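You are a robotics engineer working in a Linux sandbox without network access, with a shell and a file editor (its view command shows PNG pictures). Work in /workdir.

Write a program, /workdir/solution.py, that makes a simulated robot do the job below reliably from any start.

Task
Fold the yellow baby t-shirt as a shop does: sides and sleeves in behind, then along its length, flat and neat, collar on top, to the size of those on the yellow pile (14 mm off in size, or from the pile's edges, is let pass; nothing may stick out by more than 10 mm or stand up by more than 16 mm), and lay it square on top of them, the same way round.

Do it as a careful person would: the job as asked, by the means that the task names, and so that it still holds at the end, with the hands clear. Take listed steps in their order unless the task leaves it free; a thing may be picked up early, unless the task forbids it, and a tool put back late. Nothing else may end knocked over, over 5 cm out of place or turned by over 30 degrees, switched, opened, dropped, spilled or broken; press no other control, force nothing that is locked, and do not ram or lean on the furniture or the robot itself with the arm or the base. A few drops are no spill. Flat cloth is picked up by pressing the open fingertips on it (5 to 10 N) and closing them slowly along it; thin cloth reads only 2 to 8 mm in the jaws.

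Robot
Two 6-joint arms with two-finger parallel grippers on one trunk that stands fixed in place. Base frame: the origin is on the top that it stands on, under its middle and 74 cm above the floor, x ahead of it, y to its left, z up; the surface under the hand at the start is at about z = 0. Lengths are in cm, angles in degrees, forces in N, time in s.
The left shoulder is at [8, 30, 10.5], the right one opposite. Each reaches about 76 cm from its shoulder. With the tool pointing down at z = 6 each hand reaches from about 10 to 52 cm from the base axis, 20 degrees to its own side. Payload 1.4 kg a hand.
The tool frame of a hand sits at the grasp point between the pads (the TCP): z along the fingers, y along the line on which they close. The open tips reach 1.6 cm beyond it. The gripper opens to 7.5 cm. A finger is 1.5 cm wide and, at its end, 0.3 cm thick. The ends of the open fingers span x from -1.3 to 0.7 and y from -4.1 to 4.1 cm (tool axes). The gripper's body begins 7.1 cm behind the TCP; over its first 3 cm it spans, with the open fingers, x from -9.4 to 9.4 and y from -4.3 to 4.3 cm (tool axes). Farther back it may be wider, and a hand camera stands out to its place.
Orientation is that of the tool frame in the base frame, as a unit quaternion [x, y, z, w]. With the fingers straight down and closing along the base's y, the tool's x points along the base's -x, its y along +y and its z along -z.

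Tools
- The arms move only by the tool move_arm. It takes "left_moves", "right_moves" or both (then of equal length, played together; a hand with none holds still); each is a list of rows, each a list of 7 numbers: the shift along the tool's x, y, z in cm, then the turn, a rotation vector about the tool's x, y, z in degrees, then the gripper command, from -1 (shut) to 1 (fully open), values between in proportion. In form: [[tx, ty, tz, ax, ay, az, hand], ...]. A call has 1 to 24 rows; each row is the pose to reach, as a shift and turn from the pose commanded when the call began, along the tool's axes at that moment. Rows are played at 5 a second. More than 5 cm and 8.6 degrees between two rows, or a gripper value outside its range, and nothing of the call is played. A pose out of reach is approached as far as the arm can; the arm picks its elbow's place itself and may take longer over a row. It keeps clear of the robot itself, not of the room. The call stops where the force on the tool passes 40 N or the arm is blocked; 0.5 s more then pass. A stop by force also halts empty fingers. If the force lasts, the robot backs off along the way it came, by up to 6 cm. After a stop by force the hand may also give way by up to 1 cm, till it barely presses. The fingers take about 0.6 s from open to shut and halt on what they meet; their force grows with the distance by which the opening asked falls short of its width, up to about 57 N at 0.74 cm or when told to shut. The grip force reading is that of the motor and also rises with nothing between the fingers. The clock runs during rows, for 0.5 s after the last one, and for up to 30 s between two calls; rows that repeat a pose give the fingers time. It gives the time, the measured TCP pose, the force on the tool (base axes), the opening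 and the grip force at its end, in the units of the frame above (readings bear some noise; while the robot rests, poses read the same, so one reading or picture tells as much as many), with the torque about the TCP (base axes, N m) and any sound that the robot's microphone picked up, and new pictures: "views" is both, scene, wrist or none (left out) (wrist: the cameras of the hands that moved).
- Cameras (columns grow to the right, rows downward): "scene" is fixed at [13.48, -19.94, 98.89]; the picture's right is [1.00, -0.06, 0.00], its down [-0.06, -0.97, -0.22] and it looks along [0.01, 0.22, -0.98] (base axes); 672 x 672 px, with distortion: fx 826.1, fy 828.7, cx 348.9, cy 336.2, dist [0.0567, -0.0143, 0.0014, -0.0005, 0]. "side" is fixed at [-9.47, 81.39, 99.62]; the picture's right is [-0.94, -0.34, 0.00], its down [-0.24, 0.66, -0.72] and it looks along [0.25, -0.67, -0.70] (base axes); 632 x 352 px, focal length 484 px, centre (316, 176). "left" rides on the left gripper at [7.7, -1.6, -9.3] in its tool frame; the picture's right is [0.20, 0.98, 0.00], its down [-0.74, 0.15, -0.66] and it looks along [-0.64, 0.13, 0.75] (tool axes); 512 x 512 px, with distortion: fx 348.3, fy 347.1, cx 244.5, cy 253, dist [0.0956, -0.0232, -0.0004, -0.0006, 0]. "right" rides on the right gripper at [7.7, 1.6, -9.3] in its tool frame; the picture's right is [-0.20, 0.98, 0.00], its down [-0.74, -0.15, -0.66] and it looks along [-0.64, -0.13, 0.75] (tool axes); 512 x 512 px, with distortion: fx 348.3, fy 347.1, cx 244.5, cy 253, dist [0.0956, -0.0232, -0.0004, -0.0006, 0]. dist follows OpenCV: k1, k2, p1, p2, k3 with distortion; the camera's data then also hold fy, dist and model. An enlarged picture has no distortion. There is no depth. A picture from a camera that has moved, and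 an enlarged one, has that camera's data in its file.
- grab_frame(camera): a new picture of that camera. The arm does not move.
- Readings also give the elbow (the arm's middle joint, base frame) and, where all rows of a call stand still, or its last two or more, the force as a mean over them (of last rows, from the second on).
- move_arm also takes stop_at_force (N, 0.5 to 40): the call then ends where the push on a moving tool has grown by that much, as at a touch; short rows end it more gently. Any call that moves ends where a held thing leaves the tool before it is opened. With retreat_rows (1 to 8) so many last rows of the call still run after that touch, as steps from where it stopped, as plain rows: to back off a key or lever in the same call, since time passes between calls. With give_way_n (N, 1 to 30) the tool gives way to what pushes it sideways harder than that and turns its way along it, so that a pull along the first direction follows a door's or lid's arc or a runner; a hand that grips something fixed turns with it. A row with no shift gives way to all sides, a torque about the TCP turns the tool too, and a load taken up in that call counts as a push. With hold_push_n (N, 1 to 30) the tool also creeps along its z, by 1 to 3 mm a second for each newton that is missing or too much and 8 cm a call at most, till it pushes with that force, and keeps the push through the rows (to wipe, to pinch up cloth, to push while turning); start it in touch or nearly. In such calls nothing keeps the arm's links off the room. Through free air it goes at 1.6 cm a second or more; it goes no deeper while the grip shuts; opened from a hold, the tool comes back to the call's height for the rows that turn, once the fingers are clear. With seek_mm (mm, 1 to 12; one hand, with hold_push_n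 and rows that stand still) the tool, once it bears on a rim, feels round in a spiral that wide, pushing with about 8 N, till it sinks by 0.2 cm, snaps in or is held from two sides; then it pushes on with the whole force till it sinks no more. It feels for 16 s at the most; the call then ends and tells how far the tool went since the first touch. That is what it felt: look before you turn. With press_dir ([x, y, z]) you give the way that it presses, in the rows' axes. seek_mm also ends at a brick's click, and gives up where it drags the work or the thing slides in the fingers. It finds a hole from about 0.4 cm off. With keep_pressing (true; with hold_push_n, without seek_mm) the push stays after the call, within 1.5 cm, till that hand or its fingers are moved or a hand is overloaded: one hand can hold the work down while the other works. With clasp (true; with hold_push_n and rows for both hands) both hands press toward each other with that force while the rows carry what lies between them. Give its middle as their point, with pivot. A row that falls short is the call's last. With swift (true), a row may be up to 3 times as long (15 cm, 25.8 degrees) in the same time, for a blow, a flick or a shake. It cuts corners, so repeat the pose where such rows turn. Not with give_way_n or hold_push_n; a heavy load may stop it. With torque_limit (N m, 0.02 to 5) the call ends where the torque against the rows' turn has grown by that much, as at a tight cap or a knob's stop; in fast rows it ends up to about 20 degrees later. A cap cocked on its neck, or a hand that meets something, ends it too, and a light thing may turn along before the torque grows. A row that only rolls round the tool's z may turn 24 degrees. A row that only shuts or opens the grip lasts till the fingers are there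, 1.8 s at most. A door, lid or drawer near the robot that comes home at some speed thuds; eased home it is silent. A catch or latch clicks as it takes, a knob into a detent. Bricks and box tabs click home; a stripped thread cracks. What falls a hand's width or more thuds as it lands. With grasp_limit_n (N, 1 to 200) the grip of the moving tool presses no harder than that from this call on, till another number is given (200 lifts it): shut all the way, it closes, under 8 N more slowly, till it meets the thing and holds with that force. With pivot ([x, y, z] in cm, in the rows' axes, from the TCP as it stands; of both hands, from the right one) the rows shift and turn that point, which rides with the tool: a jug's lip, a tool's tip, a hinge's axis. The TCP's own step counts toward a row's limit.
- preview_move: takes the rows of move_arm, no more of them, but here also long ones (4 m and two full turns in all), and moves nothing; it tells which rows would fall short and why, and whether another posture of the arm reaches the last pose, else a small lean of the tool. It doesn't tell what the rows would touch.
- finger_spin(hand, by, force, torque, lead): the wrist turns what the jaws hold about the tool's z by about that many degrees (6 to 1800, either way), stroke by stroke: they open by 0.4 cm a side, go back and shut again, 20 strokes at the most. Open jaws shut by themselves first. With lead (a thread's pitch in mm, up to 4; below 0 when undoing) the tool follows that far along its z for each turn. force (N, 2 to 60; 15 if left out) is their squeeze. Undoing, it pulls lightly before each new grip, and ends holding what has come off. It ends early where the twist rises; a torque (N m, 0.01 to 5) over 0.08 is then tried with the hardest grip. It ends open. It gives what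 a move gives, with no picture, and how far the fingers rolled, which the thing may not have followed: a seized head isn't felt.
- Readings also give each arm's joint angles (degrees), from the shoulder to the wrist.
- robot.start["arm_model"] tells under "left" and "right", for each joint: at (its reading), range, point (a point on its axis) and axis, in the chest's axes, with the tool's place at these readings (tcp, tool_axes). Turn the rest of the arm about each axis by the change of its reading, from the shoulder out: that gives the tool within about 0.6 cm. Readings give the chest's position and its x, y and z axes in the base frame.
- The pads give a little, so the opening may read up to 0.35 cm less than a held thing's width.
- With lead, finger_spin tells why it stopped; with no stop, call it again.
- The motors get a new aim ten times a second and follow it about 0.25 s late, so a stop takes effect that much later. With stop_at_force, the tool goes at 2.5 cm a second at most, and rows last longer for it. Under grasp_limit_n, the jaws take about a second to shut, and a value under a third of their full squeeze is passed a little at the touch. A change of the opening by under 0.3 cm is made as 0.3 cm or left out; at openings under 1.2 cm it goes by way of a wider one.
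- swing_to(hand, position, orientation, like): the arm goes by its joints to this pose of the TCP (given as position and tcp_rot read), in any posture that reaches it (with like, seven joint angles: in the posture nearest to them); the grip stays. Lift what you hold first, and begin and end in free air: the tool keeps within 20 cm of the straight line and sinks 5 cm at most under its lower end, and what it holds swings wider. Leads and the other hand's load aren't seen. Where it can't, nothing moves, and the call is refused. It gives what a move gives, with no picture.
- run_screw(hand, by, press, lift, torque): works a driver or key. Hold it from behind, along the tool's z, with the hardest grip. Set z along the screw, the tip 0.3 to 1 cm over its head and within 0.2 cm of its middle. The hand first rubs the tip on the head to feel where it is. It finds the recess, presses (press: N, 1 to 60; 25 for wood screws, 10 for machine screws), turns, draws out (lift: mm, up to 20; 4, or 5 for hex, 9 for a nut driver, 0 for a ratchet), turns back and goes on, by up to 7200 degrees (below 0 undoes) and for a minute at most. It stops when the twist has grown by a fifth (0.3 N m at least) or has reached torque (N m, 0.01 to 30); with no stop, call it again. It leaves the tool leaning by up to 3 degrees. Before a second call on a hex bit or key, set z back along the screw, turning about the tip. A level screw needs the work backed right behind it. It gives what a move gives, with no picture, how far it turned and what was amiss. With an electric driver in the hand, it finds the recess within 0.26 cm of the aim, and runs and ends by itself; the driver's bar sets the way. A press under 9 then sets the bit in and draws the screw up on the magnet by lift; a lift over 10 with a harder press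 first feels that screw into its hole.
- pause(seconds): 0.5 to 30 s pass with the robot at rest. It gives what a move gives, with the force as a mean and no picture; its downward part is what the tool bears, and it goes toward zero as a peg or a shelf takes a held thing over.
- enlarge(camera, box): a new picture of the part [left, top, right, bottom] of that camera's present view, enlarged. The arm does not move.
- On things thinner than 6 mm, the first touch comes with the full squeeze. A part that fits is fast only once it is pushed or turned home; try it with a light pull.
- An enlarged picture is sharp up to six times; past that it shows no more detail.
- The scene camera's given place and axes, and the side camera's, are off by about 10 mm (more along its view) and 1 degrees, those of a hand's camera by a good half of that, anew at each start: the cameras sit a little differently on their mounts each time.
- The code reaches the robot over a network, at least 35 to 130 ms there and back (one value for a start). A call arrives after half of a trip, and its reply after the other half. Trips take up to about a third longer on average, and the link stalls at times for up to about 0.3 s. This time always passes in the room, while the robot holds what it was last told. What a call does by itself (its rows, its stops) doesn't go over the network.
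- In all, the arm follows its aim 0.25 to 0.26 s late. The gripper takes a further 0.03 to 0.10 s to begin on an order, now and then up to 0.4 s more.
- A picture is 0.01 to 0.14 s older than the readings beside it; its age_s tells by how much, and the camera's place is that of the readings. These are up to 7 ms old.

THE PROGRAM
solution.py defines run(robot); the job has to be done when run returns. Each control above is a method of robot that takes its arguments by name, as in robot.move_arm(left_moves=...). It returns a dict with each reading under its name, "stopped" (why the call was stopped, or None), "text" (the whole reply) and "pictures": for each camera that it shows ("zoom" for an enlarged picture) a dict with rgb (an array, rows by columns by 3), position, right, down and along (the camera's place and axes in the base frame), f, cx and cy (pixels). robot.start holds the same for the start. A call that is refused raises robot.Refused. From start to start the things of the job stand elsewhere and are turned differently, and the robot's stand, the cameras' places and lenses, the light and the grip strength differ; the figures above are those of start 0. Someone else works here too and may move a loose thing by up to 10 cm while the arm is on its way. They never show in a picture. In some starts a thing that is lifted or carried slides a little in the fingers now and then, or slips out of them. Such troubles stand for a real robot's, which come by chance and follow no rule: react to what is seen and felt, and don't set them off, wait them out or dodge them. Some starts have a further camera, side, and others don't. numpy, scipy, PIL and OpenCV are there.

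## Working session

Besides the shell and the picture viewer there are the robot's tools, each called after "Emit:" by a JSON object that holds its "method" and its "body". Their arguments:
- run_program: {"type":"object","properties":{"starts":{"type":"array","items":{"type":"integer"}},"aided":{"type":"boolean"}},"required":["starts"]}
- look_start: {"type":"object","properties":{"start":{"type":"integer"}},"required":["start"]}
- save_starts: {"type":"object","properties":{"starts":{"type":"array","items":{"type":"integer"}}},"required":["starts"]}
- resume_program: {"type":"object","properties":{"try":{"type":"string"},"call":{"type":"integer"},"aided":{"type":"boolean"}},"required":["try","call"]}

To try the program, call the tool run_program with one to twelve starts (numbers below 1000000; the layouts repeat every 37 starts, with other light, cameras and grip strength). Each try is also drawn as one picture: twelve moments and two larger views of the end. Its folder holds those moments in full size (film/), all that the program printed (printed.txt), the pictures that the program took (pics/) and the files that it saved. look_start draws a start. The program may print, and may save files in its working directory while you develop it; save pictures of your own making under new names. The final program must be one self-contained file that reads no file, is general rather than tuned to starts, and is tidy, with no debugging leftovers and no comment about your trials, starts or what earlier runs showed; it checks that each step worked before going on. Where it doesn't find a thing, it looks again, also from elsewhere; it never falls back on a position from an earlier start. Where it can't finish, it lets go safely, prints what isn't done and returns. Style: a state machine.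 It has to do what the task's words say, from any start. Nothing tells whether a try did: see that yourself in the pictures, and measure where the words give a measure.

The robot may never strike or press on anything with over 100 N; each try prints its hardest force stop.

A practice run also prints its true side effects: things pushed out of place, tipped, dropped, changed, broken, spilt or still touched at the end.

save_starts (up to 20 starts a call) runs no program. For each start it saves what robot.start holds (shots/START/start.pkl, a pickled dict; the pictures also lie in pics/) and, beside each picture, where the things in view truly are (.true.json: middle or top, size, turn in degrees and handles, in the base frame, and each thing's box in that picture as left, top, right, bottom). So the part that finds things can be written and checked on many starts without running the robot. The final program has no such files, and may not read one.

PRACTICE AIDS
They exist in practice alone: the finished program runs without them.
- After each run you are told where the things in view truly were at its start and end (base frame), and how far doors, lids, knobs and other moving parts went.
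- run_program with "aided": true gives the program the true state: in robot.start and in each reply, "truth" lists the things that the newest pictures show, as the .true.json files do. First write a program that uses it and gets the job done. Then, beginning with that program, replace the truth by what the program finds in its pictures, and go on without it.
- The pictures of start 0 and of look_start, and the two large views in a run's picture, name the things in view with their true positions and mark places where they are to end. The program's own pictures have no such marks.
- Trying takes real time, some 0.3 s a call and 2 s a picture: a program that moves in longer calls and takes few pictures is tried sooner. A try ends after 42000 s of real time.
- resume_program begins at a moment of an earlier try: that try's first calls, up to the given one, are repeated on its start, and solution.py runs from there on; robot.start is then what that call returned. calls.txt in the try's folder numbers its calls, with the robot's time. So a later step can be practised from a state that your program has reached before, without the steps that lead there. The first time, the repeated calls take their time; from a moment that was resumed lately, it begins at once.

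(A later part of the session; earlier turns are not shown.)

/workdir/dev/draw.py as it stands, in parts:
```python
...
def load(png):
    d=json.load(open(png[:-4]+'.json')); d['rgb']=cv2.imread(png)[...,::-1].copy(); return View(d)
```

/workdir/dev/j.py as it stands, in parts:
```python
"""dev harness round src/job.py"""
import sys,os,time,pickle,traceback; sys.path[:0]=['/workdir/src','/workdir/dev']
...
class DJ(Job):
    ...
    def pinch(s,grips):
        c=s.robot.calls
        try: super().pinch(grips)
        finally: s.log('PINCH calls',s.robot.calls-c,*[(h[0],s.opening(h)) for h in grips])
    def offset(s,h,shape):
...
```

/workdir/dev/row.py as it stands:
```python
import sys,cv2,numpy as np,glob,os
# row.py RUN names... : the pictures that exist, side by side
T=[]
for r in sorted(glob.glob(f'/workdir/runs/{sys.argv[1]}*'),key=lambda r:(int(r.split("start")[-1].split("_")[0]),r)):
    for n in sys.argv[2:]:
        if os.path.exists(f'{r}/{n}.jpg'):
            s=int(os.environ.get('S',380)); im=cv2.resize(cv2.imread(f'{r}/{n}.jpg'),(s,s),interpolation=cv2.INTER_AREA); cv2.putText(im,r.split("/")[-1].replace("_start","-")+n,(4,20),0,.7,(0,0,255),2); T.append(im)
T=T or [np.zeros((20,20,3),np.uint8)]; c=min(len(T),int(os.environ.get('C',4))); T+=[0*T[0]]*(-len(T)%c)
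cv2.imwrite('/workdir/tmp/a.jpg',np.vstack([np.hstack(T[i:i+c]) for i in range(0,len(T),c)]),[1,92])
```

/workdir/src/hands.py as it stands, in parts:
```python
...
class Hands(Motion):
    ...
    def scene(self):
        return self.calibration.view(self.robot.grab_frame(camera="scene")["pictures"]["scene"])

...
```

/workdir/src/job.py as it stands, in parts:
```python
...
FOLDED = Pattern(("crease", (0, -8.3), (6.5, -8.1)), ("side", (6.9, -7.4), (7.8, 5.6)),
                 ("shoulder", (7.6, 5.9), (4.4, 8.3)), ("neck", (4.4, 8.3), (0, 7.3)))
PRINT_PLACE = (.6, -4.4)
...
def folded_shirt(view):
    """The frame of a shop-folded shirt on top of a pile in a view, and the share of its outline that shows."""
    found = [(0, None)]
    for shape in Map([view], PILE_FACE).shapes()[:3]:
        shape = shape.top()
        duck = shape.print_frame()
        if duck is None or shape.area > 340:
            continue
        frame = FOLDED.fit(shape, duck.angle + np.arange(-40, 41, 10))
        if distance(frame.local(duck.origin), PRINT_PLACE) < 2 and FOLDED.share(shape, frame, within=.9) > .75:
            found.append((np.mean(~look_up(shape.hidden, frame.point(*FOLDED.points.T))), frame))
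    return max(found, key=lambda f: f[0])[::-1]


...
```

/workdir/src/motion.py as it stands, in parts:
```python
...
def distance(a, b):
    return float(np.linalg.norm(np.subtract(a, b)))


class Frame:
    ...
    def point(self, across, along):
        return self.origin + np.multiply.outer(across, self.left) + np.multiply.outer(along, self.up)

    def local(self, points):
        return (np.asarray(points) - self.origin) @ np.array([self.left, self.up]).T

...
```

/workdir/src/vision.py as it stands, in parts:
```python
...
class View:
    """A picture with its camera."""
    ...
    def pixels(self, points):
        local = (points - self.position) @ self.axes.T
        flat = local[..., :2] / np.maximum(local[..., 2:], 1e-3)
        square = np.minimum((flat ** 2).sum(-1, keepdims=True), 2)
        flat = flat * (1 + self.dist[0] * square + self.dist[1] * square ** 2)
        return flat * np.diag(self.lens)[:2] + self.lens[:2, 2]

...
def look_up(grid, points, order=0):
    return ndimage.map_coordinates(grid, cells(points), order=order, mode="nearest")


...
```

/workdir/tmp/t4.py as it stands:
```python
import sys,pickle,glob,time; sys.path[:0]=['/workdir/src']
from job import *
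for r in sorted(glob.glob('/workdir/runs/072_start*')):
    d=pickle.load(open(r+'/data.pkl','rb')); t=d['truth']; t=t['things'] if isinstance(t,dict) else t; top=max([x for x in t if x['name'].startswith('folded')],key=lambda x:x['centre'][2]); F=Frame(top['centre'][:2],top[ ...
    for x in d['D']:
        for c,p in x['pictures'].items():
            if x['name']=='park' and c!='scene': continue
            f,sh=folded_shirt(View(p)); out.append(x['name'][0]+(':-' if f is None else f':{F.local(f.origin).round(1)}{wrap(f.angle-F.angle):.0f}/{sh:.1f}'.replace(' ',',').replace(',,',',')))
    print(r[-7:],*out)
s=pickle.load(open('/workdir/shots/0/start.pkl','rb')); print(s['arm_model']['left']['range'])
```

```bash
cd /workdir && python3 - <<'E'
import json,glob,pickle,numpy as np
s=open('src/job.py').read()
old=s[s.index("        frame = FOLDED.fit(shape, duck.angle"):s.index("    return max(found, key")]
new='''        for turn in (0, 90, 180, 270):
            frame = FOLDED.fit(shape, duck.angle + turn + np.arange(-40, 41, 10))
            share = FOLDED.share(shape, frame, within=.9)
            if distance(frame.local(duck.origin), PRINT_PLACE) < 2 and share > .75:
                found.append((share * np.mean(~look_up(shape.hidden, frame.point(*FOLDED.points.T))), frame))
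'''
open('src/job.py','w').write(s.replace(old,new))
for k in (0,1,3,7,10,20,33):
    seen={}
    for f in glob.glob(f'shots/{k}/pics/*.true.json'):
        t=json.load(open(f)); t=t['things'] if isinstance(t,dict) else t
        for x in t: seen[x['name']]=x
    print(k,[(n[:22],x.get('centre'),x.get('size')) for n,x in seen.items() if not n.startswith(('folded','yellow'))])
E
python3 tmp/t4.py
```

```text
0 [('aloe sample pack', [5.5, 54.5, 1.2], [10.0, 2.4, 5.2])]
1 [('aloe sample pack', [34.5, -34.5, 1.2], [10.0, 2.4, 5.2]), ('rose sample pack', [25.0, -34.5, 1.2], [10.0, 2.4, 5.2]), ('teal sample box inner ', [25.0, -48.2, 0.2], None), ('camomile sample pack', [15.5, -34.5, 1.2], [10.0, 2.4, 5.2]), ('teal sample box wall t', [25.0, -50.9, 0.2], None), ('teal sample box front ', [25.0, -53.7, 0.2], None), ('teal sample box right ', [12.4, -53.6, 0.2], None), ('teal sample box', [25.0, -64.8, 0.2], [20.3, 17.3, 0.3])]
3 [('aloe sample pack', [39.5, -39.5, 1.2], [10.0, 2.4, 5.2]), ('rose sample pack', [30.0, -39.5, 1.2], [10.0, 2.4, 5.2])]
7 [('aloe sample pack', [34.5, -34.5, 1.2], [10.0, 2.4, 5.2]), ('rose sample pack', [25.0, -34.5, 1.2], [10.0, 2.4, 5.2]), ('camomile sample pack', [15.5, -34.5, 1.2], [10.0, 2.4, 5.2])]
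10 [('aloe sample pack', [34.5, -49.5, 1.2], [10.0, 2.4, 5.2]), ('rose sample pack', [25.0, -49.5, 1.2], [10.0, 2.4, 5.2]), ('camomile sample pack', [15.5, -49.5, 1.2], [10.0, 2.4, 5.2]), ('teal sample box inner ', [25.0, -63.2, 0.2], None), ('teal sample box left f', [37.6, -68.6, 0.2], None), ('teal sample box wall t', [25.0, -65.9, 0.2], None), ('teal sample box front ', [25.0, -68.7, 0.2], None)]
20 []
33 []
_start0 p:[,0.2,-2.3]1/1.0 t:[,0.5,-2.2]1/0.6 t:- t:- t:- t:[-0.2,-2.9]-9/0.3 s:- s:[,0.9,-1.4]9/0.5 r:[,1.2,-1.,]5/0.4
start20 p:[,1.5,-0.2]1/1.0 t:[,1.5,-0.2]1/1.0 t:[,1.5,-0.2]1/1.0 t:- t:[,1.4,-0.3]2/0.8 t:[,1.5,-0.2]1/0.8 s:- s:[,0.6,-0.2]-7/0.6 r:[-0.6,0.1]-3/0.5
start23 p:[-2.1,-0.1]1/1.0 t:- t:- t:- t:- t:- s:[,0.8,-1.,]-6/0.5 s:[0.8,0.3]3/0.6
start28 p:[-1.5,-0.6]2/1.0 t:[-1.4,-0.7]2/0.8 t:[-1.3,-0.6]2/0.6 t:- t:[-1.,-0.3]-4/0.6 t:- s:[-0.2,0.6]-2/0.7 s:[,0.7,-0.4]4/0.5 r:[0.1,1.2]-4/0.5
start31 p:[,1.2,-1.3]-1/0.5 t:[,1.2,-1.3]-1/0.5 t:[,1.2,-1.3]-1/0.4 t:[,2.,-1.3]-4/0.2 t:[,0.4,-1.3]-5/0.3 t:[,1.2,-1.3]-1/0.4 s:[1.7,1.3]-4/0.6 s:[-0.9,1.,]-1/0.6
start33 p:[-0.1,-0.7]2/1.0 t:[-0.1,-0.7]2/1.0 t:[-0.2,-0.5]1/0.7 t:- t:- t:- s:[-1.4,-0.,]-3/0.7 s:-
[[-148.0, 173.0], [-88.0, 118.0], [0.0, 0.0], [2.0, 175.0], [-88.0, 88.0], [2.0, 178.0], [-118.0, 118.0]]
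```

```bash
cd /workdir && python3 - <<'E'
import cv2,numpy as np,glob
T=[]
for k in (0,1,3,7,10,20,33,31):
    im=cv2.resize(cv2.imread(glob.glob(f'shots/{k}/pics/*scene.png')[0]),(400,400)); cv2.putText(im,str(k),(5,25),0,.8,(0,0,255),2); T.append(im)
cv2.imwrite('tmp/a.jpg',np.vstack([np.hstack(T[:4]),np.hstack(T[4:])]))
E
```

```text
(no output)
```

View /workdir/tmp/a.jpg

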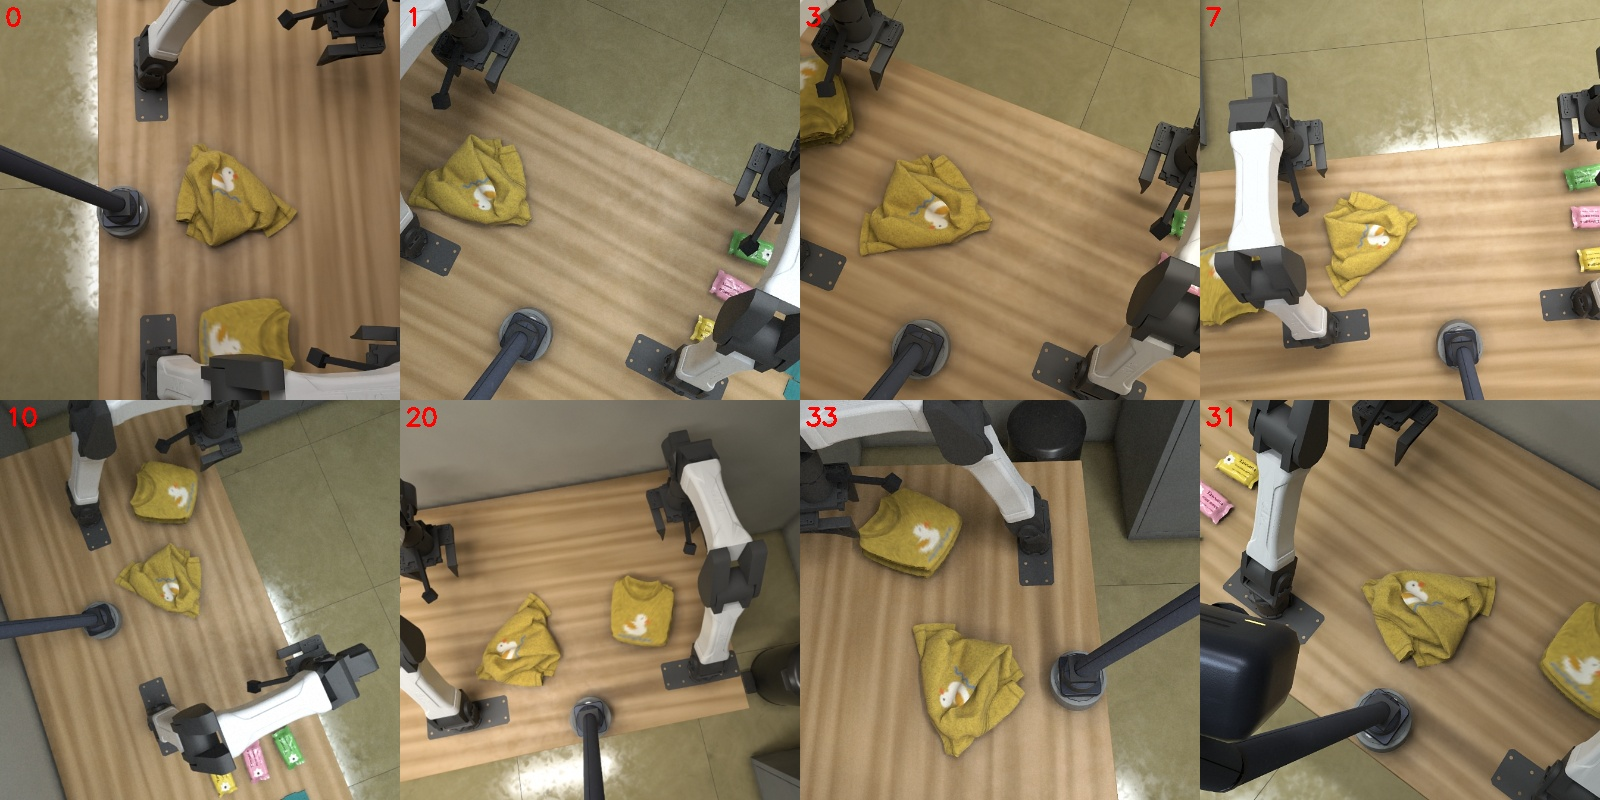

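Emit:
{"method": "run_program", "body": {"starts": [0,20,26,27,33,17,28,23,31,7], "aided": true}}

```text
start 0: the program ran to its end; ended at 122 s after 55 calls; force stops 0; side effects: tee pile was pushed out of place; picture: runs/075_start0/film.png
truly, at the start (base frame, cm): yellow baby t-shirt middle [20.5, 1.5, 1.7], its own corners (two of the hem, then the upper outer ends) [[21.0, 5.8, 0.2], [18.4, 2.6, 0.2], [28.9, -4.2, 0.2], [13.4, -1.0, 1.2]], the middle of its top edge [16.7, 9.4, 0.3], 35% lying open; folded baby t-shirt middle [22.5, -26.2, 5.0], turned -89.0 degrees; folded baby t-shirt middle [22.9, -26.9, 3.0], turned -88.0 degrees; folded baby t-shirt middle [23.2, -26.4, 1.0], turned -91.0 degrees; aloe sample pack middle [5.5, 54.5, 1.2], turned -86.0 degrees
truly, at the end (base frame, cm): yellow baby t-shirt middle [42.1, 0.1, 0.8], its own corners (two of the hem, then the upper outer ends) [[27.3, 8.0, 0.9], [33.7, -14.6, 0.2], [44.4, -13.3, 0.1], [41.6, 16.9, 2.5]], the middle of its top edge [37.4, 1.5, 0.2], 59% lying open; folded baby t-shirt middle [20.6, -34.6, 5.0], turned -55.0 degrees; folded baby t-shirt middle [21.1, -35.0, 3.0], turned -56.0 degrees; folded baby t-shirt middle [21.2, -34.0, 1.0], turned -58.0 degrees; aloe sample pack middle [5.5, 54.5, 1.2], turned -86.0 degrees
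truly, parts that move: teal sample box inner wall turns from 90 (shut) to 0 (open) degrees: -0 at the start, -0 to -0 on the way, -0 at the end; teal sample box wall top turns from 90 (shut) to 0 (open) degrees: -0 at the start, -0 to -0 on the way, -0 at the end; teal sample box right front ear turns from 90 (shut) to 0 (open) degrees: -0 at the start, -0 to -0 on the way, -0 at the end; teal sample box front wall turns from 90 (shut) to 0 (open) degrees: -0 at the start, -0 to -0 on the way, -0 at the end; teal sample box left front ear turns from 90 (shut) to 0 (open) degrees: -0 at the start, -0 to -0 on the way, -0 at the end
TROUBLE spread a pose is out of reach

start 20: the program ran to its end; ended at 51 s after 29 calls; force stops 0; side effects: tee pile was pushed out of place; picture: runs/075_start20/film.png
truly, at the start (base frame, cm): yellow baby t-shirt middle [20.2, 13.7, 1.7], its own corners (two of the hem, then the upper outer ends) [[20.9, 18.0, 0.2], [18.2, 14.9, 0.2], [28.3, 7.6, 0.2], [13.0, 11.5, 1.2]], the middle of its top edge [16.8, 21.8, 0.3], 35% lying open; folded baby t-shirt middle [23.5, -17.6, 5.0], turned -109.0 degrees; folded baby t-shirt middle [23.4, -19.2, 3.0], turned -108.0 degrees; folded baby t-shirt middle [24.1, -18.7, 1.0], turned -111.0 degrees
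truly, at the end (base frame, cm): yellow baby t-shirt middle [20.2, 13.7, 1.7], its own corners (two of the hem, then the upper outer ends) [[20.9, 18.0, 0.2], [18.2, 14.9, 0.2], [28.3, 7.6, 0.2], [13.0, 11.5, 1.2]], the middle of its top edge [16.8, 21.8, 0.3], 35% lying open; folded baby t-shirt middle [22.8, -31.9, 5.0], turned -101.0 degrees; folded baby t-shirt middle [22.8, -33.4, 3.0], turned -100.0 degrees; folded baby t-shirt middle [23.5, -32.9, 1.0], turned -103.0 degrees; camomile sample pack middle [24.5, 64.5, 1.2], turned -88.0 degrees; rose sample pack middle [15.0, 64.5, 1.2], turned -95.0 degrees
truly, parts that move: teal sample box inner wall turns from 90 (shut) to 0 (open) degrees: -0 at the start, -0 to -0 on the way, -0 at the end; teal sample box wall top turns from 90 (shut) to 0 (open) degrees: -0 at the start, -0 to -0 on the way, -0 at the end; teal sample box front wall turns from 90 (shut) to 0 (open) degrees: -0 at the start, -0 to -0 on the way, -0 at the end; teal sample box right front ear turns from 90 (shut) to 0 (open) degrees: -0 at the start, -0 to -0 on the way, -0 at the end
TROUBLE spread a pose is out of reach
TROUBLE spread a pose is out of reach
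TROUBLE spread a pose is out of reach

start 26: the program ran to its end; ended at 168 s after 67 calls; force stops 0; side effects: none; picture: runs/075_start26/film.png
truly, at the start (base frame, cm): yellow baby t-shirt middle [17.4, -3.2, 1.7], its own corners (two of the hem, then the upper outer ends) [[19.2, 0.7, 0.2], [15.7, -1.6, 0.2], [23.7, -11.2, 0.2], [9.8, -3.4, 1.2]], the middle of its top edge [16.2, 5.4, 0.3], 34% lying open; folded baby t-shirt middle [27.4, -26.9, 5.0], turned -111.0 degrees; folded baby t-shirt middle [27.3, -28.5, 3.0], turned -110.0 degrees; folded baby t-shirt middle [28.0, -28.0, 1.0], turned -112.0 degrees
truly, at the end (base frame, cm): yellow baby t-shirt middle [24.1, 6.4, 1.1], its own corners (two of the hem, then the upper outer ends) [[23.9, 18.1, 4.2], [28.3, -5.0, 3.8], [23.1, -11.6, 0.1], [22.1, 22.4, 0.1]], the middle of its top edge [15.7, 7.5, 0.2], 39% lying open; folded baby t-shirt middle [27.5, -31.4, 5.0], turned -111.0 degrees; folded baby t-shirt middle [27.3, -32.9, 3.0], turned -110.0 degrees; folded baby t-shirt middle [28.0, -32.3, 1.0], turned -113.0 degrees
truly, parts that move: teal sample box inner wall turns from 90 (shut) to 0 (open) degrees: -0 at the start, -0 to -0 on the way, -0 at the end; teal sample box front wall turns from 90 (shut) to 0 (open) degrees: -0 at the start, -0 to -0 on the way, -0 at the end; teal sample box right front ear turns from 90 (shut) to 0 (open) degrees: -0 at the start, -0 to -0 on the way, -0 at the end; teal sample box right side turns from 90 (shut) to 0 (open) degrees: 0 at the start, 0 to 0 on the way, 0 at the end
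TROUBLE spread a pose is out of reach
TROUBLE spread stopped in row 6 (right hand): the arm was blocked; the commanded pose is now th

start 27: the program ran to its end; ended at 110 s after 50 calls; force stops 0; side effects: tee pile was pushed out of place; picture: runs/075_start27/film.png
truly, at the start (base frame, cm): yellow baby t-shirt middle [17.8, 2.9, 1.7], its own corners (two of the hem, then the upper outer ends) [[21.2, 5.6, 0.2], [17.1, 5.1, 0.2], [19.8, -7.1, 0.2], [11.0, 6.1, 1.2]], the middle of its top edge [20.7, 11.2, 0.3], 35% lying open; folded baby t-shirt middle [31.0, -23.9, 5.0], turned -124.0 degrees; folded baby t-shirt middle [30.6, -24.7, 3.0], turned -123.0 degrees; folded baby t-shirt middle [31.4, -24.3, 1.0], turned -125.0 degrees
truly, at the end (base frame, cm): yellow baby t-shirt middle [26.4, 2.6, 0.8], its own corners (two of the hem, then the upper outer ends) [[37.3, 11.5, 1.0], [32.2, -11.4, 1.8], [22.8, -13.9, 0.1], [23.9, 21.8, 0.5]], the middle of its top edge [16.8, 4.2, 0.2], 55% lying open; folded baby t-shirt middle [31.0, -32.7, 5.0], turned -123.0 degrees; folded baby t-shirt middle [30.6, -33.5, 3.0], turned -122.0 degrees; folded baby t-shirt middle [31.4, -33.1, 1.0], turned -125.0 degrees; camomile sample pack middle [24.5, 54.5, 1.2], turned -88.0 degrees
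truly, parts that move: teal sample box inner wall turns from 90 (shut) to 0 (open) degrees: -0 at the start, -0 to -0 on the way, -0 at the end; teal sample box right front ear turns from 90 (shut) to 0 (open) degrees: -0 at the start, -0 to -0 on the way, -0 at the end
TROUBLE spread a pose is out of reach
TROUBLE spread a pose is out of reach

start 33: the program ran to its end; ended at 118 s after 54 calls; force stops 0; side effects: none; picture: runs/075_start33/film.png
truly, at the start (base frame, cm): yellow baby t-shirt middle [19.8, -1.3, 1.7], its own corners (two of the hem, then the upper outer ends) [[22.7, 1.9, 0.2], [18.7, 0.8, 0.2], [23.5, -10.8, 0.2], [12.5, 0.7, 1.2]], the middle of its top edge [21.2, 7.3, 0.3], 34% lying open; folded baby t-shirt middle [30.9, -31.1, 5.0], turned -118.0 degrees; folded baby t-shirt middle [30.6, -32.2, 3.0], turned -117.0 degrees; folded baby t-shirt middle [31.4, -31.8, 1.0], turned -120.0 degrees
truly, at the end (base frame, cm): yellow baby t-shirt middle [25.1, 5.8, 1.1], its own corners (two of the hem, then the upper outer ends) [[29.8, 15.6, 4.6], [24.8, -3.5, 3.2], [23.9, -12.2, 0.1], [25.2, 24.5, 0.1]], the middle of its top edge [15.7, 6.9, 0.9], 44% lying open; folded baby t-shirt middle [30.6, -32.3, 5.0], turned -116.0 degrees; folded baby t-shirt middle [30.4, -33.6, 3.0], turned -115.0 degrees; folded baby t-shirt middle [31.1, -33.1, 1.0], turned -117.0 degrees
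truly, parts that move: teal sample box inner wall turns from 90 (shut) to 0 (open) degrees: -0 at the start, -0 to -0 on the way, -0 at the end; teal sample box wall top turns from 90 (shut) to 0 (open) degrees: -0 at the start, -0 to -0 on the way, -0 at the end; teal sample box front wall turns from 90 (shut) to 0 (open) degrees: -0 at the start, -0 to -0 on the way, -0 at the end; teal sample box right front ear turns from 90 (shut) to 0 (open) degrees: -0 at the start, -0 to -0 on the way, -0 at the end; teal sample box right side turns from 90 (shut) to 0 (open) degrees: 0 at the start, 0 to 0 on the way, 0 at the end
TROUBLE spread a pose is out of reach
TROUBLE spread a pose is out of reach

start 17: the program ran to its end; ended at 97 s after 40 calls; force stops 0; side effects: tee pile was pushed out of place; picture: runs/075_start17/film.png
truly, at the start (base frame, cm): yellow baby t-shirt middle [17.0, -0.8, 1.7], its own corners (two of the hem, then the upper outer ends) [[19.2, 3.0, 0.2], [15.5, 1.0, 0.2], [22.5, -9.3, 0.2], [9.5, -0.3, 1.2]], the middle of its top edge [16.7, 8.0, 0.3], 35% lying open; folded baby t-shirt middle [31.4, -22.9, 5.0], turned -54.0 degrees; folded baby t-shirt middle [31.8, -23.6, 3.0], turned -53.0 degrees; folded baby t-shirt middle [31.9, -22.8, 1.0], turned -56.0 degrees; camomile sample pack middle [24.5, 54.5, 1.2], turned -88.0 degrees
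truly, at the end (base frame, cm): yellow baby t-shirt middle [28.0, 4.0, 0.8], its own corners (two of the hem, then the upper outer ends) [[34.8, 15.8, 3.7], [32.8, -6.5, 3.6], [22.7, -14.4, 0.1], [25.9, 21.2, 1.6]], the middle of its top edge [15.8, 4.1, 0.2], 61% lying open; folded baby t-shirt middle [31.7, -34.0, 5.0], turned -67.0 degrees; folded baby t-shirt middle [32.2, -34.1, 3.0], turned -66.0 degrees; folded baby t-shirt middle [32.5, -33.1, 1.0], turned -69.0 degrees; camomile sample pack middle [24.5, 54.5, 1.2], turned -88.0 degrees
truly, parts that move: teal sample box right front ear turns from 90 (shut) to 0 (open) degrees: -0 at the start, -0 to -0 on the way, -0 at the end; teal sample box right side turns from 90 (shut) to 0 (open) degrees: 0 at the start, 0 to 0 on the way, 0 at the end

start 28: the program ran to its end; ended at 91 s after 36 calls; force stops 0; side effects: none; picture: runs/075_start28/film.png
truly, at the start (base frame, cm): yellow baby t-shirt middle [16.7, 2.3, 1.7], its own corners (two of the hem, then the upper outer ends) [[14.9, -1.6, 0.2], [18.4, 0.6, 0.2], [10.6, 10.4, 0.2], [24.3, 2.4, 1.2]], the middle of its top edge [17.8, -6.4, 0.3], 34% lying open; folded baby t-shirt middle [25.1, 26.4, 5.0], turned 75.0 degrees; folded baby t-shirt middle [25.2, 28.0, 3.0], turned 76.0 degrees; folded baby t-shirt middle [24.5, 27.5, 1.0], turned 74.0 degrees
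truly, at the end (base frame, cm): yellow baby t-shirt middle [36.1, -2.8, 0.9], its own corners (two of the hem, then the upper outer ends) [[28.0, -11.2, 1.5], [33.4, 7.3, 2.9], [38.8, 14.9, 0.1], [37.2, -22.5, 0.8]], the middle of its top edge [45.9, -4.1, 0.2], 53% lying open; folded baby t-shirt middle [25.3, 29.0, 5.0], turned 79.0 degrees; folded baby t-shirt middle [25.3, 30.5, 3.0], turned 80.0 degrees; folded baby t-shirt middle [24.6, 30.1, 1.0], turned 78.0 degrees; aloe sample pack middle [34.5, -54.5, 1.2], turned 94.0 degrees; camomile sample pack middle [15.5, -54.5, 1.2], turned 92.0 degrees; teal sample box inner wall middle [25.0, -68.2, 0.2], turned to -0.0 degrees (shut 90.0, open 0.0)
truly, parts that move: teal sample box inner wall turns from 90 (shut) to 0 (open) degrees: -0 at the start, -0 to -0 on the way, -0 at the end; teal sample box right front ear turns from 90 (shut) to 0 (open) degrees: -0 at the start, -0 to -0 on the way, -0 at the end; teal sample box front wall turns from 90 (shut) to 0 (open) degrees: -0 at the start, -0 to -0 on the way, -0 at the end; teal sample box right side turns from 90 (shut) to 0 (open) degrees: 0 at the start, 0 to 0 on the way, 0 at the end

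start 23: the program ran to its end; ended at 80 s after 36 calls; force stops 0; side effects: baby tee is still touched; picture: runs/075_start23/film.png
truly, at the start (base frame, cm): yellow baby t-shirt middle [20.3, 1.3, 1.7], its own corners (two of the hem, then the upper outer ends) [[18.5, -2.6, 0.2], [22.0, -0.4, 0.2], [14.2, 9.4, 0.2], [27.9, 1.4, 1.2]], the middle of its top edge [21.4, -7.4, 0.3], 34% lying open; folded baby t-shirt middle [24.9, 32.3, 5.0], turned 100.0 degrees; folded baby t-shirt middle [24.5, 32.4, 3.0], turned 101.0 degrees; folded baby t-shirt middle [24.1, 31.7, 1.0], turned 99.0 degrees
truly, at the end (base frame, cm): yellow baby t-shirt middle [13.0, -1.7, 1.2], its own corners (two of the hem, then the upper outer ends) [[6.6, -0.4, 0.7], [5.1, -0.4, 1.0], [21.5, 15.1, 0.1], [10.6, -14.2, 0.4]], the middle of its top edge [14.4, 5.7, 2.4], 35% lying open; folded baby t-shirt middle [24.9, 32.3, 5.0], turned 100.0 degrees; folded baby t-shirt middle [24.5, 32.4, 3.0], turned 101.0 degrees; folded baby t-shirt middle [24.1, 31.7, 1.0], turned 99.0 degrees
TROUBLE straighten a pose is out of reach

start 31: the program ran to its end; ended at 122 s after 61 calls; force stops 0; side effects: none; picture: runs/075_start31/film.png
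truly, at the start (base frame, cm): yellow baby t-shirt middle [21.0, 4.8, 1.7], its own corners (two of the hem, then the upper outer ends) [[22.4, 8.9, 0.2], [19.2, 6.3, 0.2], [27.9, -2.6, 0.2], [13.5, 4.0, 1.2]], the middle of its top edge [19.0, 13.4, 0.3], 35% lying open; folded baby t-shirt middle [30.5, -24.1, 5.0], turned -99.0 degrees; folded baby t-shirt middle [30.5, -25.4, 3.0], turned -98.0 degrees; folded baby t-shirt middle [31.1, -25.1, 1.0], turned -101.0 degrees; camomile sample pack middle [24.5, 54.5, 1.2], turned -88.0 degrees; rose sample pack middle [15.0, 54.5, 1.2], turned -95.0 degrees
truly, at the end (base frame, cm): yellow baby t-shirt middle [23.8, 11.8, 1.4], its own corners (two of the hem, then the upper outer ends) [[28.2, 9.9, 1.2], [31.6, 12.4, 0.6], [24.4, -1.8, 0.1], [19.2, 21.9, 1.2]], the middle of its top edge [27.5, 4.1, 3.0], 33% lying open; folded baby t-shirt middle [30.8, -28.8, 5.0], turned -104.0 degrees; folded baby t-shirt middle [30.6, -29.2, 3.0], turned -100.0 degrees; folded baby t-shirt middle [31.2, -28.7, 1.0], turned -103.0 degrees; camomile sample pack middle [24.5, 54.5, 1.2], turned -88.0 degrees; rose sample pack middle [15.0, 54.5, 1.2], turned -95.0 degrees
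truly, parts that move: teal sample box inner wall turns from 90 (shut) to 0 (open) degrees: -0 at the start, -0 to -0 on the way, -0 at the end; teal sample box wall top turns from 90 (shut) to 0 (open) degrees: -0 at the start, -0 to -0 on the way, -0 at the end; teal sample box front wall turns from 90 (shut) to 0 (open) degrees: -0 at the start, -0 to -0 on the way, -0 at the end; teal sample box right front ear turns from 90 (shut) to 0 (open) degrees: -0 at the start, -0 to -0 on the way, -0 at the end; teal sample box right side turns from 90 (shut) to 0 (open) degrees: 0 at the start, 0 to 0 on the way, 0 at the end; teal sample box left side turns from 90 (shut) to 0 (open) degrees: 0 at the start, 0 to 0 on the way, 0 at the end
TROUBLE spread a pose is out of reach
TROUBLE turn_over the fingers do not get hold of the cloth

start 7: the program ran to its end; ended at 82 s after 33 calls; force stops 0; side effects: none; picture: runs/075_start7/film.png
truly, at the start (base frame, cm): yellow baby t-shirt middle [26.4, 19.8, 1.7], its own corners (two of the hem, then the upper outer ends) [[25.0, 15.7, 0.2], [28.2, 18.3, 0.2], [19.3, 27.1, 0.2], [33.9, 20.8, 1.2]], the middle of its top edge [28.5, 11.3, 0.3], 35% lying open; aloe sample pack middle [34.5, -34.5, 1.2], turned 94.0 degrees; rose sample pack middle [25.0, -34.5, 1.2], turned 85.0 degrees; camomile sample pack middle [15.5, -34.5, 1.2], turned 92.0 degrees; folded baby t-shirt middle [19.2, 50.3, 5.0], turned 103.0 degrees; folded baby t-shirt middle [18.8, 50.5, 3.0], turned 105.0 degrees; folded baby t-shirt middle [18.4, 49.7, 1.0], turned 102.0 degrees
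truly, at the end (base frame, cm): yellow baby t-shirt middle [28.7, 0.6, 0.6], its own corners (two of the hem, then the upper outer ends) [[11.8, -8.8, 1.0], [13.4, 10.2, 0.7], [36.5, 19.2, 0.1], [32.6, -12.4, 1.9]], the middle of its top edge [44.5, 0.2, 0.2], 91% lying open; aloe sample pack middle [34.5, -34.5, 1.2], turned 94.0 degrees; rose sample pack middle [25.0, -34.5, 1.2], turned 85.0 degrees; teal sample box inner wall middle [25.0, -48.2, 0.2], turned to -0.0 degrees (shut 90.0, open 0.0); camomile sample pack middle [15.5, -34.5, 1.2], turned 92.0 degrees; folded baby t-shirt middle [19.2, 50.3, 5.0], turned 103.0 degrees; folded baby t-shirt middle [18.8, 50.5, 3.0], turned 105.0 degrees; folded baby t-shirt middle [18.4, 49.7, 1.0], turned 102.0 degrees
truly, parts that move: teal sample box inner wall turns from 90 (shut) to 0 (open) degrees: -0 at the start, -0 to -0 on the way, -0 at the end
```

```bash
cd /workdir && S=260 C=6 python3 dev/row.py 075 p01 p02 p03 p04 p05 p06 p07 && python3 -c "
import cv2; print(cv2.imread('tmp/a.jpg').shape)"; cut -c1-170 runs/075_start20/log.txt | head -60
```

```text
(2600, 1560, 3)
STATE survey call 0
  plan cost=1 clash=-3.7
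  #1 t=3 w=4 |l [15.  49.9 14.1] d=[-0.  -0.1  0.1] [66.  9.  2.] o=7.5 |r [ 15.1 -49.9  13.9] d=[ 0.1  0.1 -0.1] [-66.   9.  -2.] o=7.5
PILE [ 23.8 -16.1] 342 ([23.5, -17.6, 5.0], -19.0)
  plan cost=1 clash=-1.5
  #4 t=11 w=23 |r [ 24.  -32.1  12.8] d=[ 0.2  0.4 -0.2] [-52.   0.   0.] o=7.5
STATE survey call 4
  plan cost=0 clash=-2.1
  #5 t=14 w=26 |r [ 14.9 -49.9  13.9] d=[-0.1  0.1 -0.1] [-66.   1.  -2.] o=7.5
PILE [ 23.2 -30.2] 350 ([22.8, -31.9, 5.0], -11.0)
STATE spread call 7
SHIRT 1 321 top=5.2 z=1.7 open=0.35
  plan cost=27 clash=-0.1
DETOUR ["left hand out of reach, approached as far as the arm can: row 11 (row 11: the arm would meet the robot's body; short by 0.4 cm and 2.0 degrees)"]
DETOUR ["left hand out of reach, approached as far as the arm can: row 1 (row 1: the arm would meet the robot's body; short by 0.9 cm and 5.0 degrees)"]
DETOUR ["left hand out of reach, approached as far as the arm can: row 1 (row 1: the arm would meet the robot's body; short by 0.9 cm and 5.0 degrees)"]
  #12 t=21 w=42 |l [14.  33.4 11.4] d=[0. 0. 0.] [22.  5.  0.] o=4.0 |r [ 23.8 -18.1  10.9] d=[0. 0. 0.] [-39.   0.  -1.] o=4.0
TROUBLE a pose is out of reach
  #13 t=22 w=43 |l [14.  33.4 11.4] d=[ 0.  0. -0.] [22.  5.  0.] o=4.0 |r [ 23.8 -18.   10.9] d=[ 0.  0. -0.] [-39.   0.  -1.] o=4.0
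STATE spread call 13
  plan cost=4 clash=-0.9
  #14 t=26 w=47 |l [14.9 49.9 13.7] d=[-0.1 -0.1 -0.3] [66.  9. 10.] o=4.0 |r [ 15.  -49.8  14.1] d=[-0.   0.2  0.1] [-66.   1.  -2.] o=4.0
SHIRT 2 321 top=5.2 z=1.7 open=0.35
  plan cost=29 clash=-0.0
DETOUR ["left hand out of reach, approached as far as the arm can: row 12 (row 12: the arm would meet the robot's body; short by 0.7 cm and 5.0 degrees)"]
DETOUR ["left hand out of reach, approached as far as the arm can: row 1 (row 1: the arm would meet the robot's body; short by 0.8 cm and 6.0 degrees)"]
DETOUR ["left hand out of reach, approached as far as the arm can: row 1 (row 1: the arm would meet the robot's body; short by 1.0 cm and 6.0 degrees)"]
  #19 t=33 w=60 |l [13.5 32.4 11.1] d=[0. 0. 0.] [16.  4.  3.] o=4.0 |r [ 24.3 -15.8  10.8] d=[0. 0. 0.] [-39.   0.  -1.] o=4.0
TROUBLE a pose is out of reach
  #20 t=33 w=61 |l [13.5 32.4 11.1] d=[0. 0. 0.] [16.  4.  3.] o=4.0 |r [ 24.3 -15.8  10.8] d=[ 0. -0.  0.] [-39.   0.  -1.] o=4.0
STATE spread call 20
  plan cost=8 clash=-0.3
  #21 t=37 w=65 |l [15.2 49.6 13.8] d=[ 0.2 -0.4 -0.2] [66.  9. 10.] o=4.0 |r [ 14.8 -49.6  13.8] d=[-0.2  0.4 -0.2] [-66.   1.  -2.] o=4.0
SHIRT 3 321 top=5.2 z=1.7 open=0.35
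  plan cost=29 clash=-0.0
DETOUR ["left hand out of reach, approached as far as the arm can: row 12 (row 12: the arm would meet the robot's body; short by 0.5 cm and 3.0 degrees)"]
DETOUR ["left hand out of reach, approached as far as the arm can: row 1 (row 1: the arm would meet the robot's body; short by 0.7 cm and 5.0 degrees)"]
DETOUR ["left hand out of reach, approached as far as the arm can: row 1 (row 1: the arm would meet the robot's body; short by 0.7 cm and 6.0 degrees)"]
  #26 t=44 w=77 |l [13.7 32.2 11.1] d=[0. 0. 0.] [15.  5.  2.] o=4.0 |r [ 24.2 -16.5  10.8] d=[0. 0. 0.] [-39.   0.  -1.] o=4.0
TROUBLE a pose is out of reach
  plan cost=7 clash=-0.4
  #27 t=47 w=81 |l [14.8 49.6 13.7] d=[-0.2 -0.4 -0.3] [66.  9. 10.] o=4.0 |r [ 15.  -49.7  14. ] d=[0.  0.3 0. ] [-66.   1.  -2.] o=4.0
SHIRT 4 321 top=5.2 z=1.7 open=0.35
  plan cost=1 clash=-1.9
  #29 t=51 w=85 |l [39.8 30.2 15.8] d=[-0.2  0.2 -0.2] [ 0. 14. -0.] o=4.0 |r [ 40.1 -29.6  16.1] d=[0.1 0.4 0.1] [ 0. 14. -0.] o=4.0
```

View /workdir/tmp/a.jpg

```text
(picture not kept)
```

```bash
cd /workdir
for k in 0 7 17 23 26 27 28 31 33; do echo $k $(grep -E "^(OFFSET|PINCH|DETOUR)" runs/075_start$k/log.txt | sed -E 's/DETOUR.*(left|right) hand.*\(row [0-9]+: ([a-z ]{0,30}).*/D:\1/; s/OFFSET //; s/PINCH calls/P/' | uniq | tr -d "'" | cut -c1-40); done; ls runs/075_start23 runs/075_start23/pics | head -60 | tr '\n' ' '
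```

```text
0 D:left left [ 1.71 -1.64] right [ 3.33 -0.74] P 1 (l, 0.35) (r, 0.45)
7 left [1.05 0.55] right [2.94 2.71] P 1 (l, 0.4) (r, 0.43) left None right [0.03 0.61] P 1 (l, 0.23) (r, 0.13)
17 left [-2.1 -2.48] right [-0.61 0.41] P 1 (l, 0.3) (r, 0.3) left [0.43 0.27] right [1.31 0.59] P 1 (l, 0.22) (r, 0.3)
23 left [-1.44 -1.72] right None P 1 (l, 0.38) (r, 0.44) left [ 0.27 -1.71] right None P 1 (l, 0.17) (r, 0.34) D:right
26 left [-6.54 -4.51] right [ 0.32 -1.49] D:left left [4.54 1.8 ] right None P 9 (l, 0.41) (r, 0.11) left [2.04 0.84] right [2.26 0.11] P 1 (l, 0.51) (r, 0.43) left [-0.63 0.12] right [-0.2 -0.31] P 1 (l, 0.24) (r, 0.19)
27 D:left left [-0.7 -0.29] right [-0.38 -0.11] P 1 (l, 0.49) (r, 0.36) left [ 0.28 -0.14] right [ 0.04 -0.44] P 1 (l, 0.21) (r, 0.23)
28 left [-2.37 -2.33] right [-0.46 -0.53] P 1 (l, 0.37) (r, 0.48) D:left left None right [ 0.54 -0.97] P 1 (l, 0.24) (r, 0.18)
31 D:left left [-0.06 -2.49] right [0.73 0.11] P 1 (l, 0.35) (r, 0.32) left [-0.01 -0.27] right None D:right P 10 (l, 0.22) (r, 0.0) left [0.35 0.96] right None P 1 (l, 0.26) (r, 0.26)
33 left [-4.02 -3.5 ] right [ 0.26 -1.33] D:left left [3.16 2.31] right [3.98 1.46] P 1 (l, 0.37) (r, 0.33) left [ 0.01 -0.92] right [0.85 0.33] P 1 (l, 0.22) (r, 0.22)
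runs/075_start23: calls.txt end_35.pkl film film.png log.txt p01.jpg p02.jpg p03.jpg p04.jpg p05.jpg p06.jpg pics printed.txt solution.py spread_3.pkl spread_5.pkl straighten_24.pkl straighten_31.pkl survey_0.pkl turn_over_15.pkl  runs/075_start23/pics: 000_left.json 000_left.png 000_right.json 000_right.png 000_scene.json 000_scene.png 000_side.json 000_side.png 002_scene.json 002_scene.png 003_scene.json 003_scene.png 004_scene.json 004_scene.png 008_scene.json 008_scene.png 009_left.json 009_left.png 009_right.json 009_right.png 011_scene.json 011_scene.png 022_scene.json 022_scene.png 023_left.json 023_left.png 023_right.json 023_right.png 024_scene.json 024_scene.png 033_scene.json 033_scene.png 043_scene.json 043_scene.png 044_scene.json 044_scene.png 
```

```bash
cd /workdir && grep -n "def calib" -A14 dev/p.py; cat shots/3/pics/*scene.true.json | head -c 900; ls shots/3/pics
```

```text
301:def calib(b): return b.mem['cal'] if 'cal' in b.mem else np.r_[b.mem.get('off',np.zeros(2)),0,0,0,0]
302-def handcal(b):
303-    pic=b.robot.grab_frame(camera='scene')['pictures']['scene']; C=V.Calibration(pic); v=V.View(pic).moved(np.r_[b.mem['off'],0,0,0,0])
304-    for p,d in(([45.3,18.4],[-.46,-.11]),([45.3,-6.5],[-.4,.76]),([22.5,26.2],[-.08,.09]),([22,-14],[-.3,1.72]),([15.2,12.5],[-.05,.62])): C.add(v,at(p,.4),at(A(p)-d,.4))
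305-    b.mem['cal']=C.change; b.log('cal',C.change.round(2),(C.given.moved(C.change).ground(A(C.rays),.4)-A(C.points)[:,:2]).round(2).tolist())
{"time_s": 0.0, "things": [{"name": "yellow baby t-shirt", "centre": [23.9, 11.0, 1.7], "corners": [[34.7, 11.3, 1.0], [29.8, 18.7, 3.2], [10.8, 17.6, 0.7], [24.5, -2.6, 1.1]], "top_z": 5.2, "own_corners": [[22.2, 7.0, 0.2], [25.6, 9.3, 0.2], [17.5, 18.8, 0.2], [31.5, 11.3, 1.2]], "lies_open": 0.35, "neck": [25.3, 2.3, 0.3], "box": [100, 258, 324, 430]}, {"name": "folded baby t-shirt", "centre": [33.9, 40.0, 5.0], "size": [16.3, 17.8, 2.0], "yaw": 125.0, "tilt": 0, "foot_top_z": [4.0, 6.0], "box": [-2, 91, 80, 234]}, {"name": "aloe sample pack", "centre": [39.5, -39.5, 1.2], "size": [10.0, 2.4, 5.2], "yaw": 94.0, "tilt": 90, "foot_top_z": [0.0, 2.4], "box": [620, 351, 652, 399]}, {"name": "folded baby t-shirt", "centre": [33.5, 40.7, 3.0], "size": [16.3, 17.8, 2.0], "yaw": 126.0, "tilt": 0, "foot_top_z": [1.8, 4.2], "box": [-2, 194, 81, 241]}, {"name": "folded baby t-shirt", "centre": [3000_left.json
000_left.png
000_left.true.json
000_right.json
000_right.png
000_right.true.json
000_scene.json
000_scene.png
000_scene.true.json
000_side.json
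000_side.png
000_side.true.json
```

```bash
cd /workdir && cat > tmp/pl.py <<'E'
import sys,pickle; sys.path[:0]=['/workdir/src']
from job import *
T=[]
X,Y=np.meshgrid(np.arange(16,-12,-.1),np.arange(48,-48,-.1),indexing='ij')
for k in (3,10,20,33):
    v=View(pickle.load(open(f'shots/{k}/start.pkl','rb'))['pictures']['scene']); px=v.pixels(np.dstack([X,Y,0*X+.3])).astype(np.float32)
    col=np.array([[0,0,0],[120,80,40],[255,255,0],[0,0,255],[128,128,128]],np.uint8)
    im=np.hstack([cv2.remap(v.rgb,px,None,cv2.INTER_CUBIC),cv2.resize(col[cv2.remap(v.labels,px,None,cv2.INTER_NEAREST)],(500,280))])
    for y in range(-40,41,10): cv2.line(im,((48-y)*10,0),((48-y)*10,12),(255,0,0))
    for x in range(-10,16,5): cv2.line(im,(470,(16-x)*10),(490,(16-x)*10),(255,0,0))
    T.append(im)
cv2.imwrite('tmp/a.jpg',np.vstack(T)[...,::-1])
E
python3 tmp/pl.py
```

```text
(no output)
```

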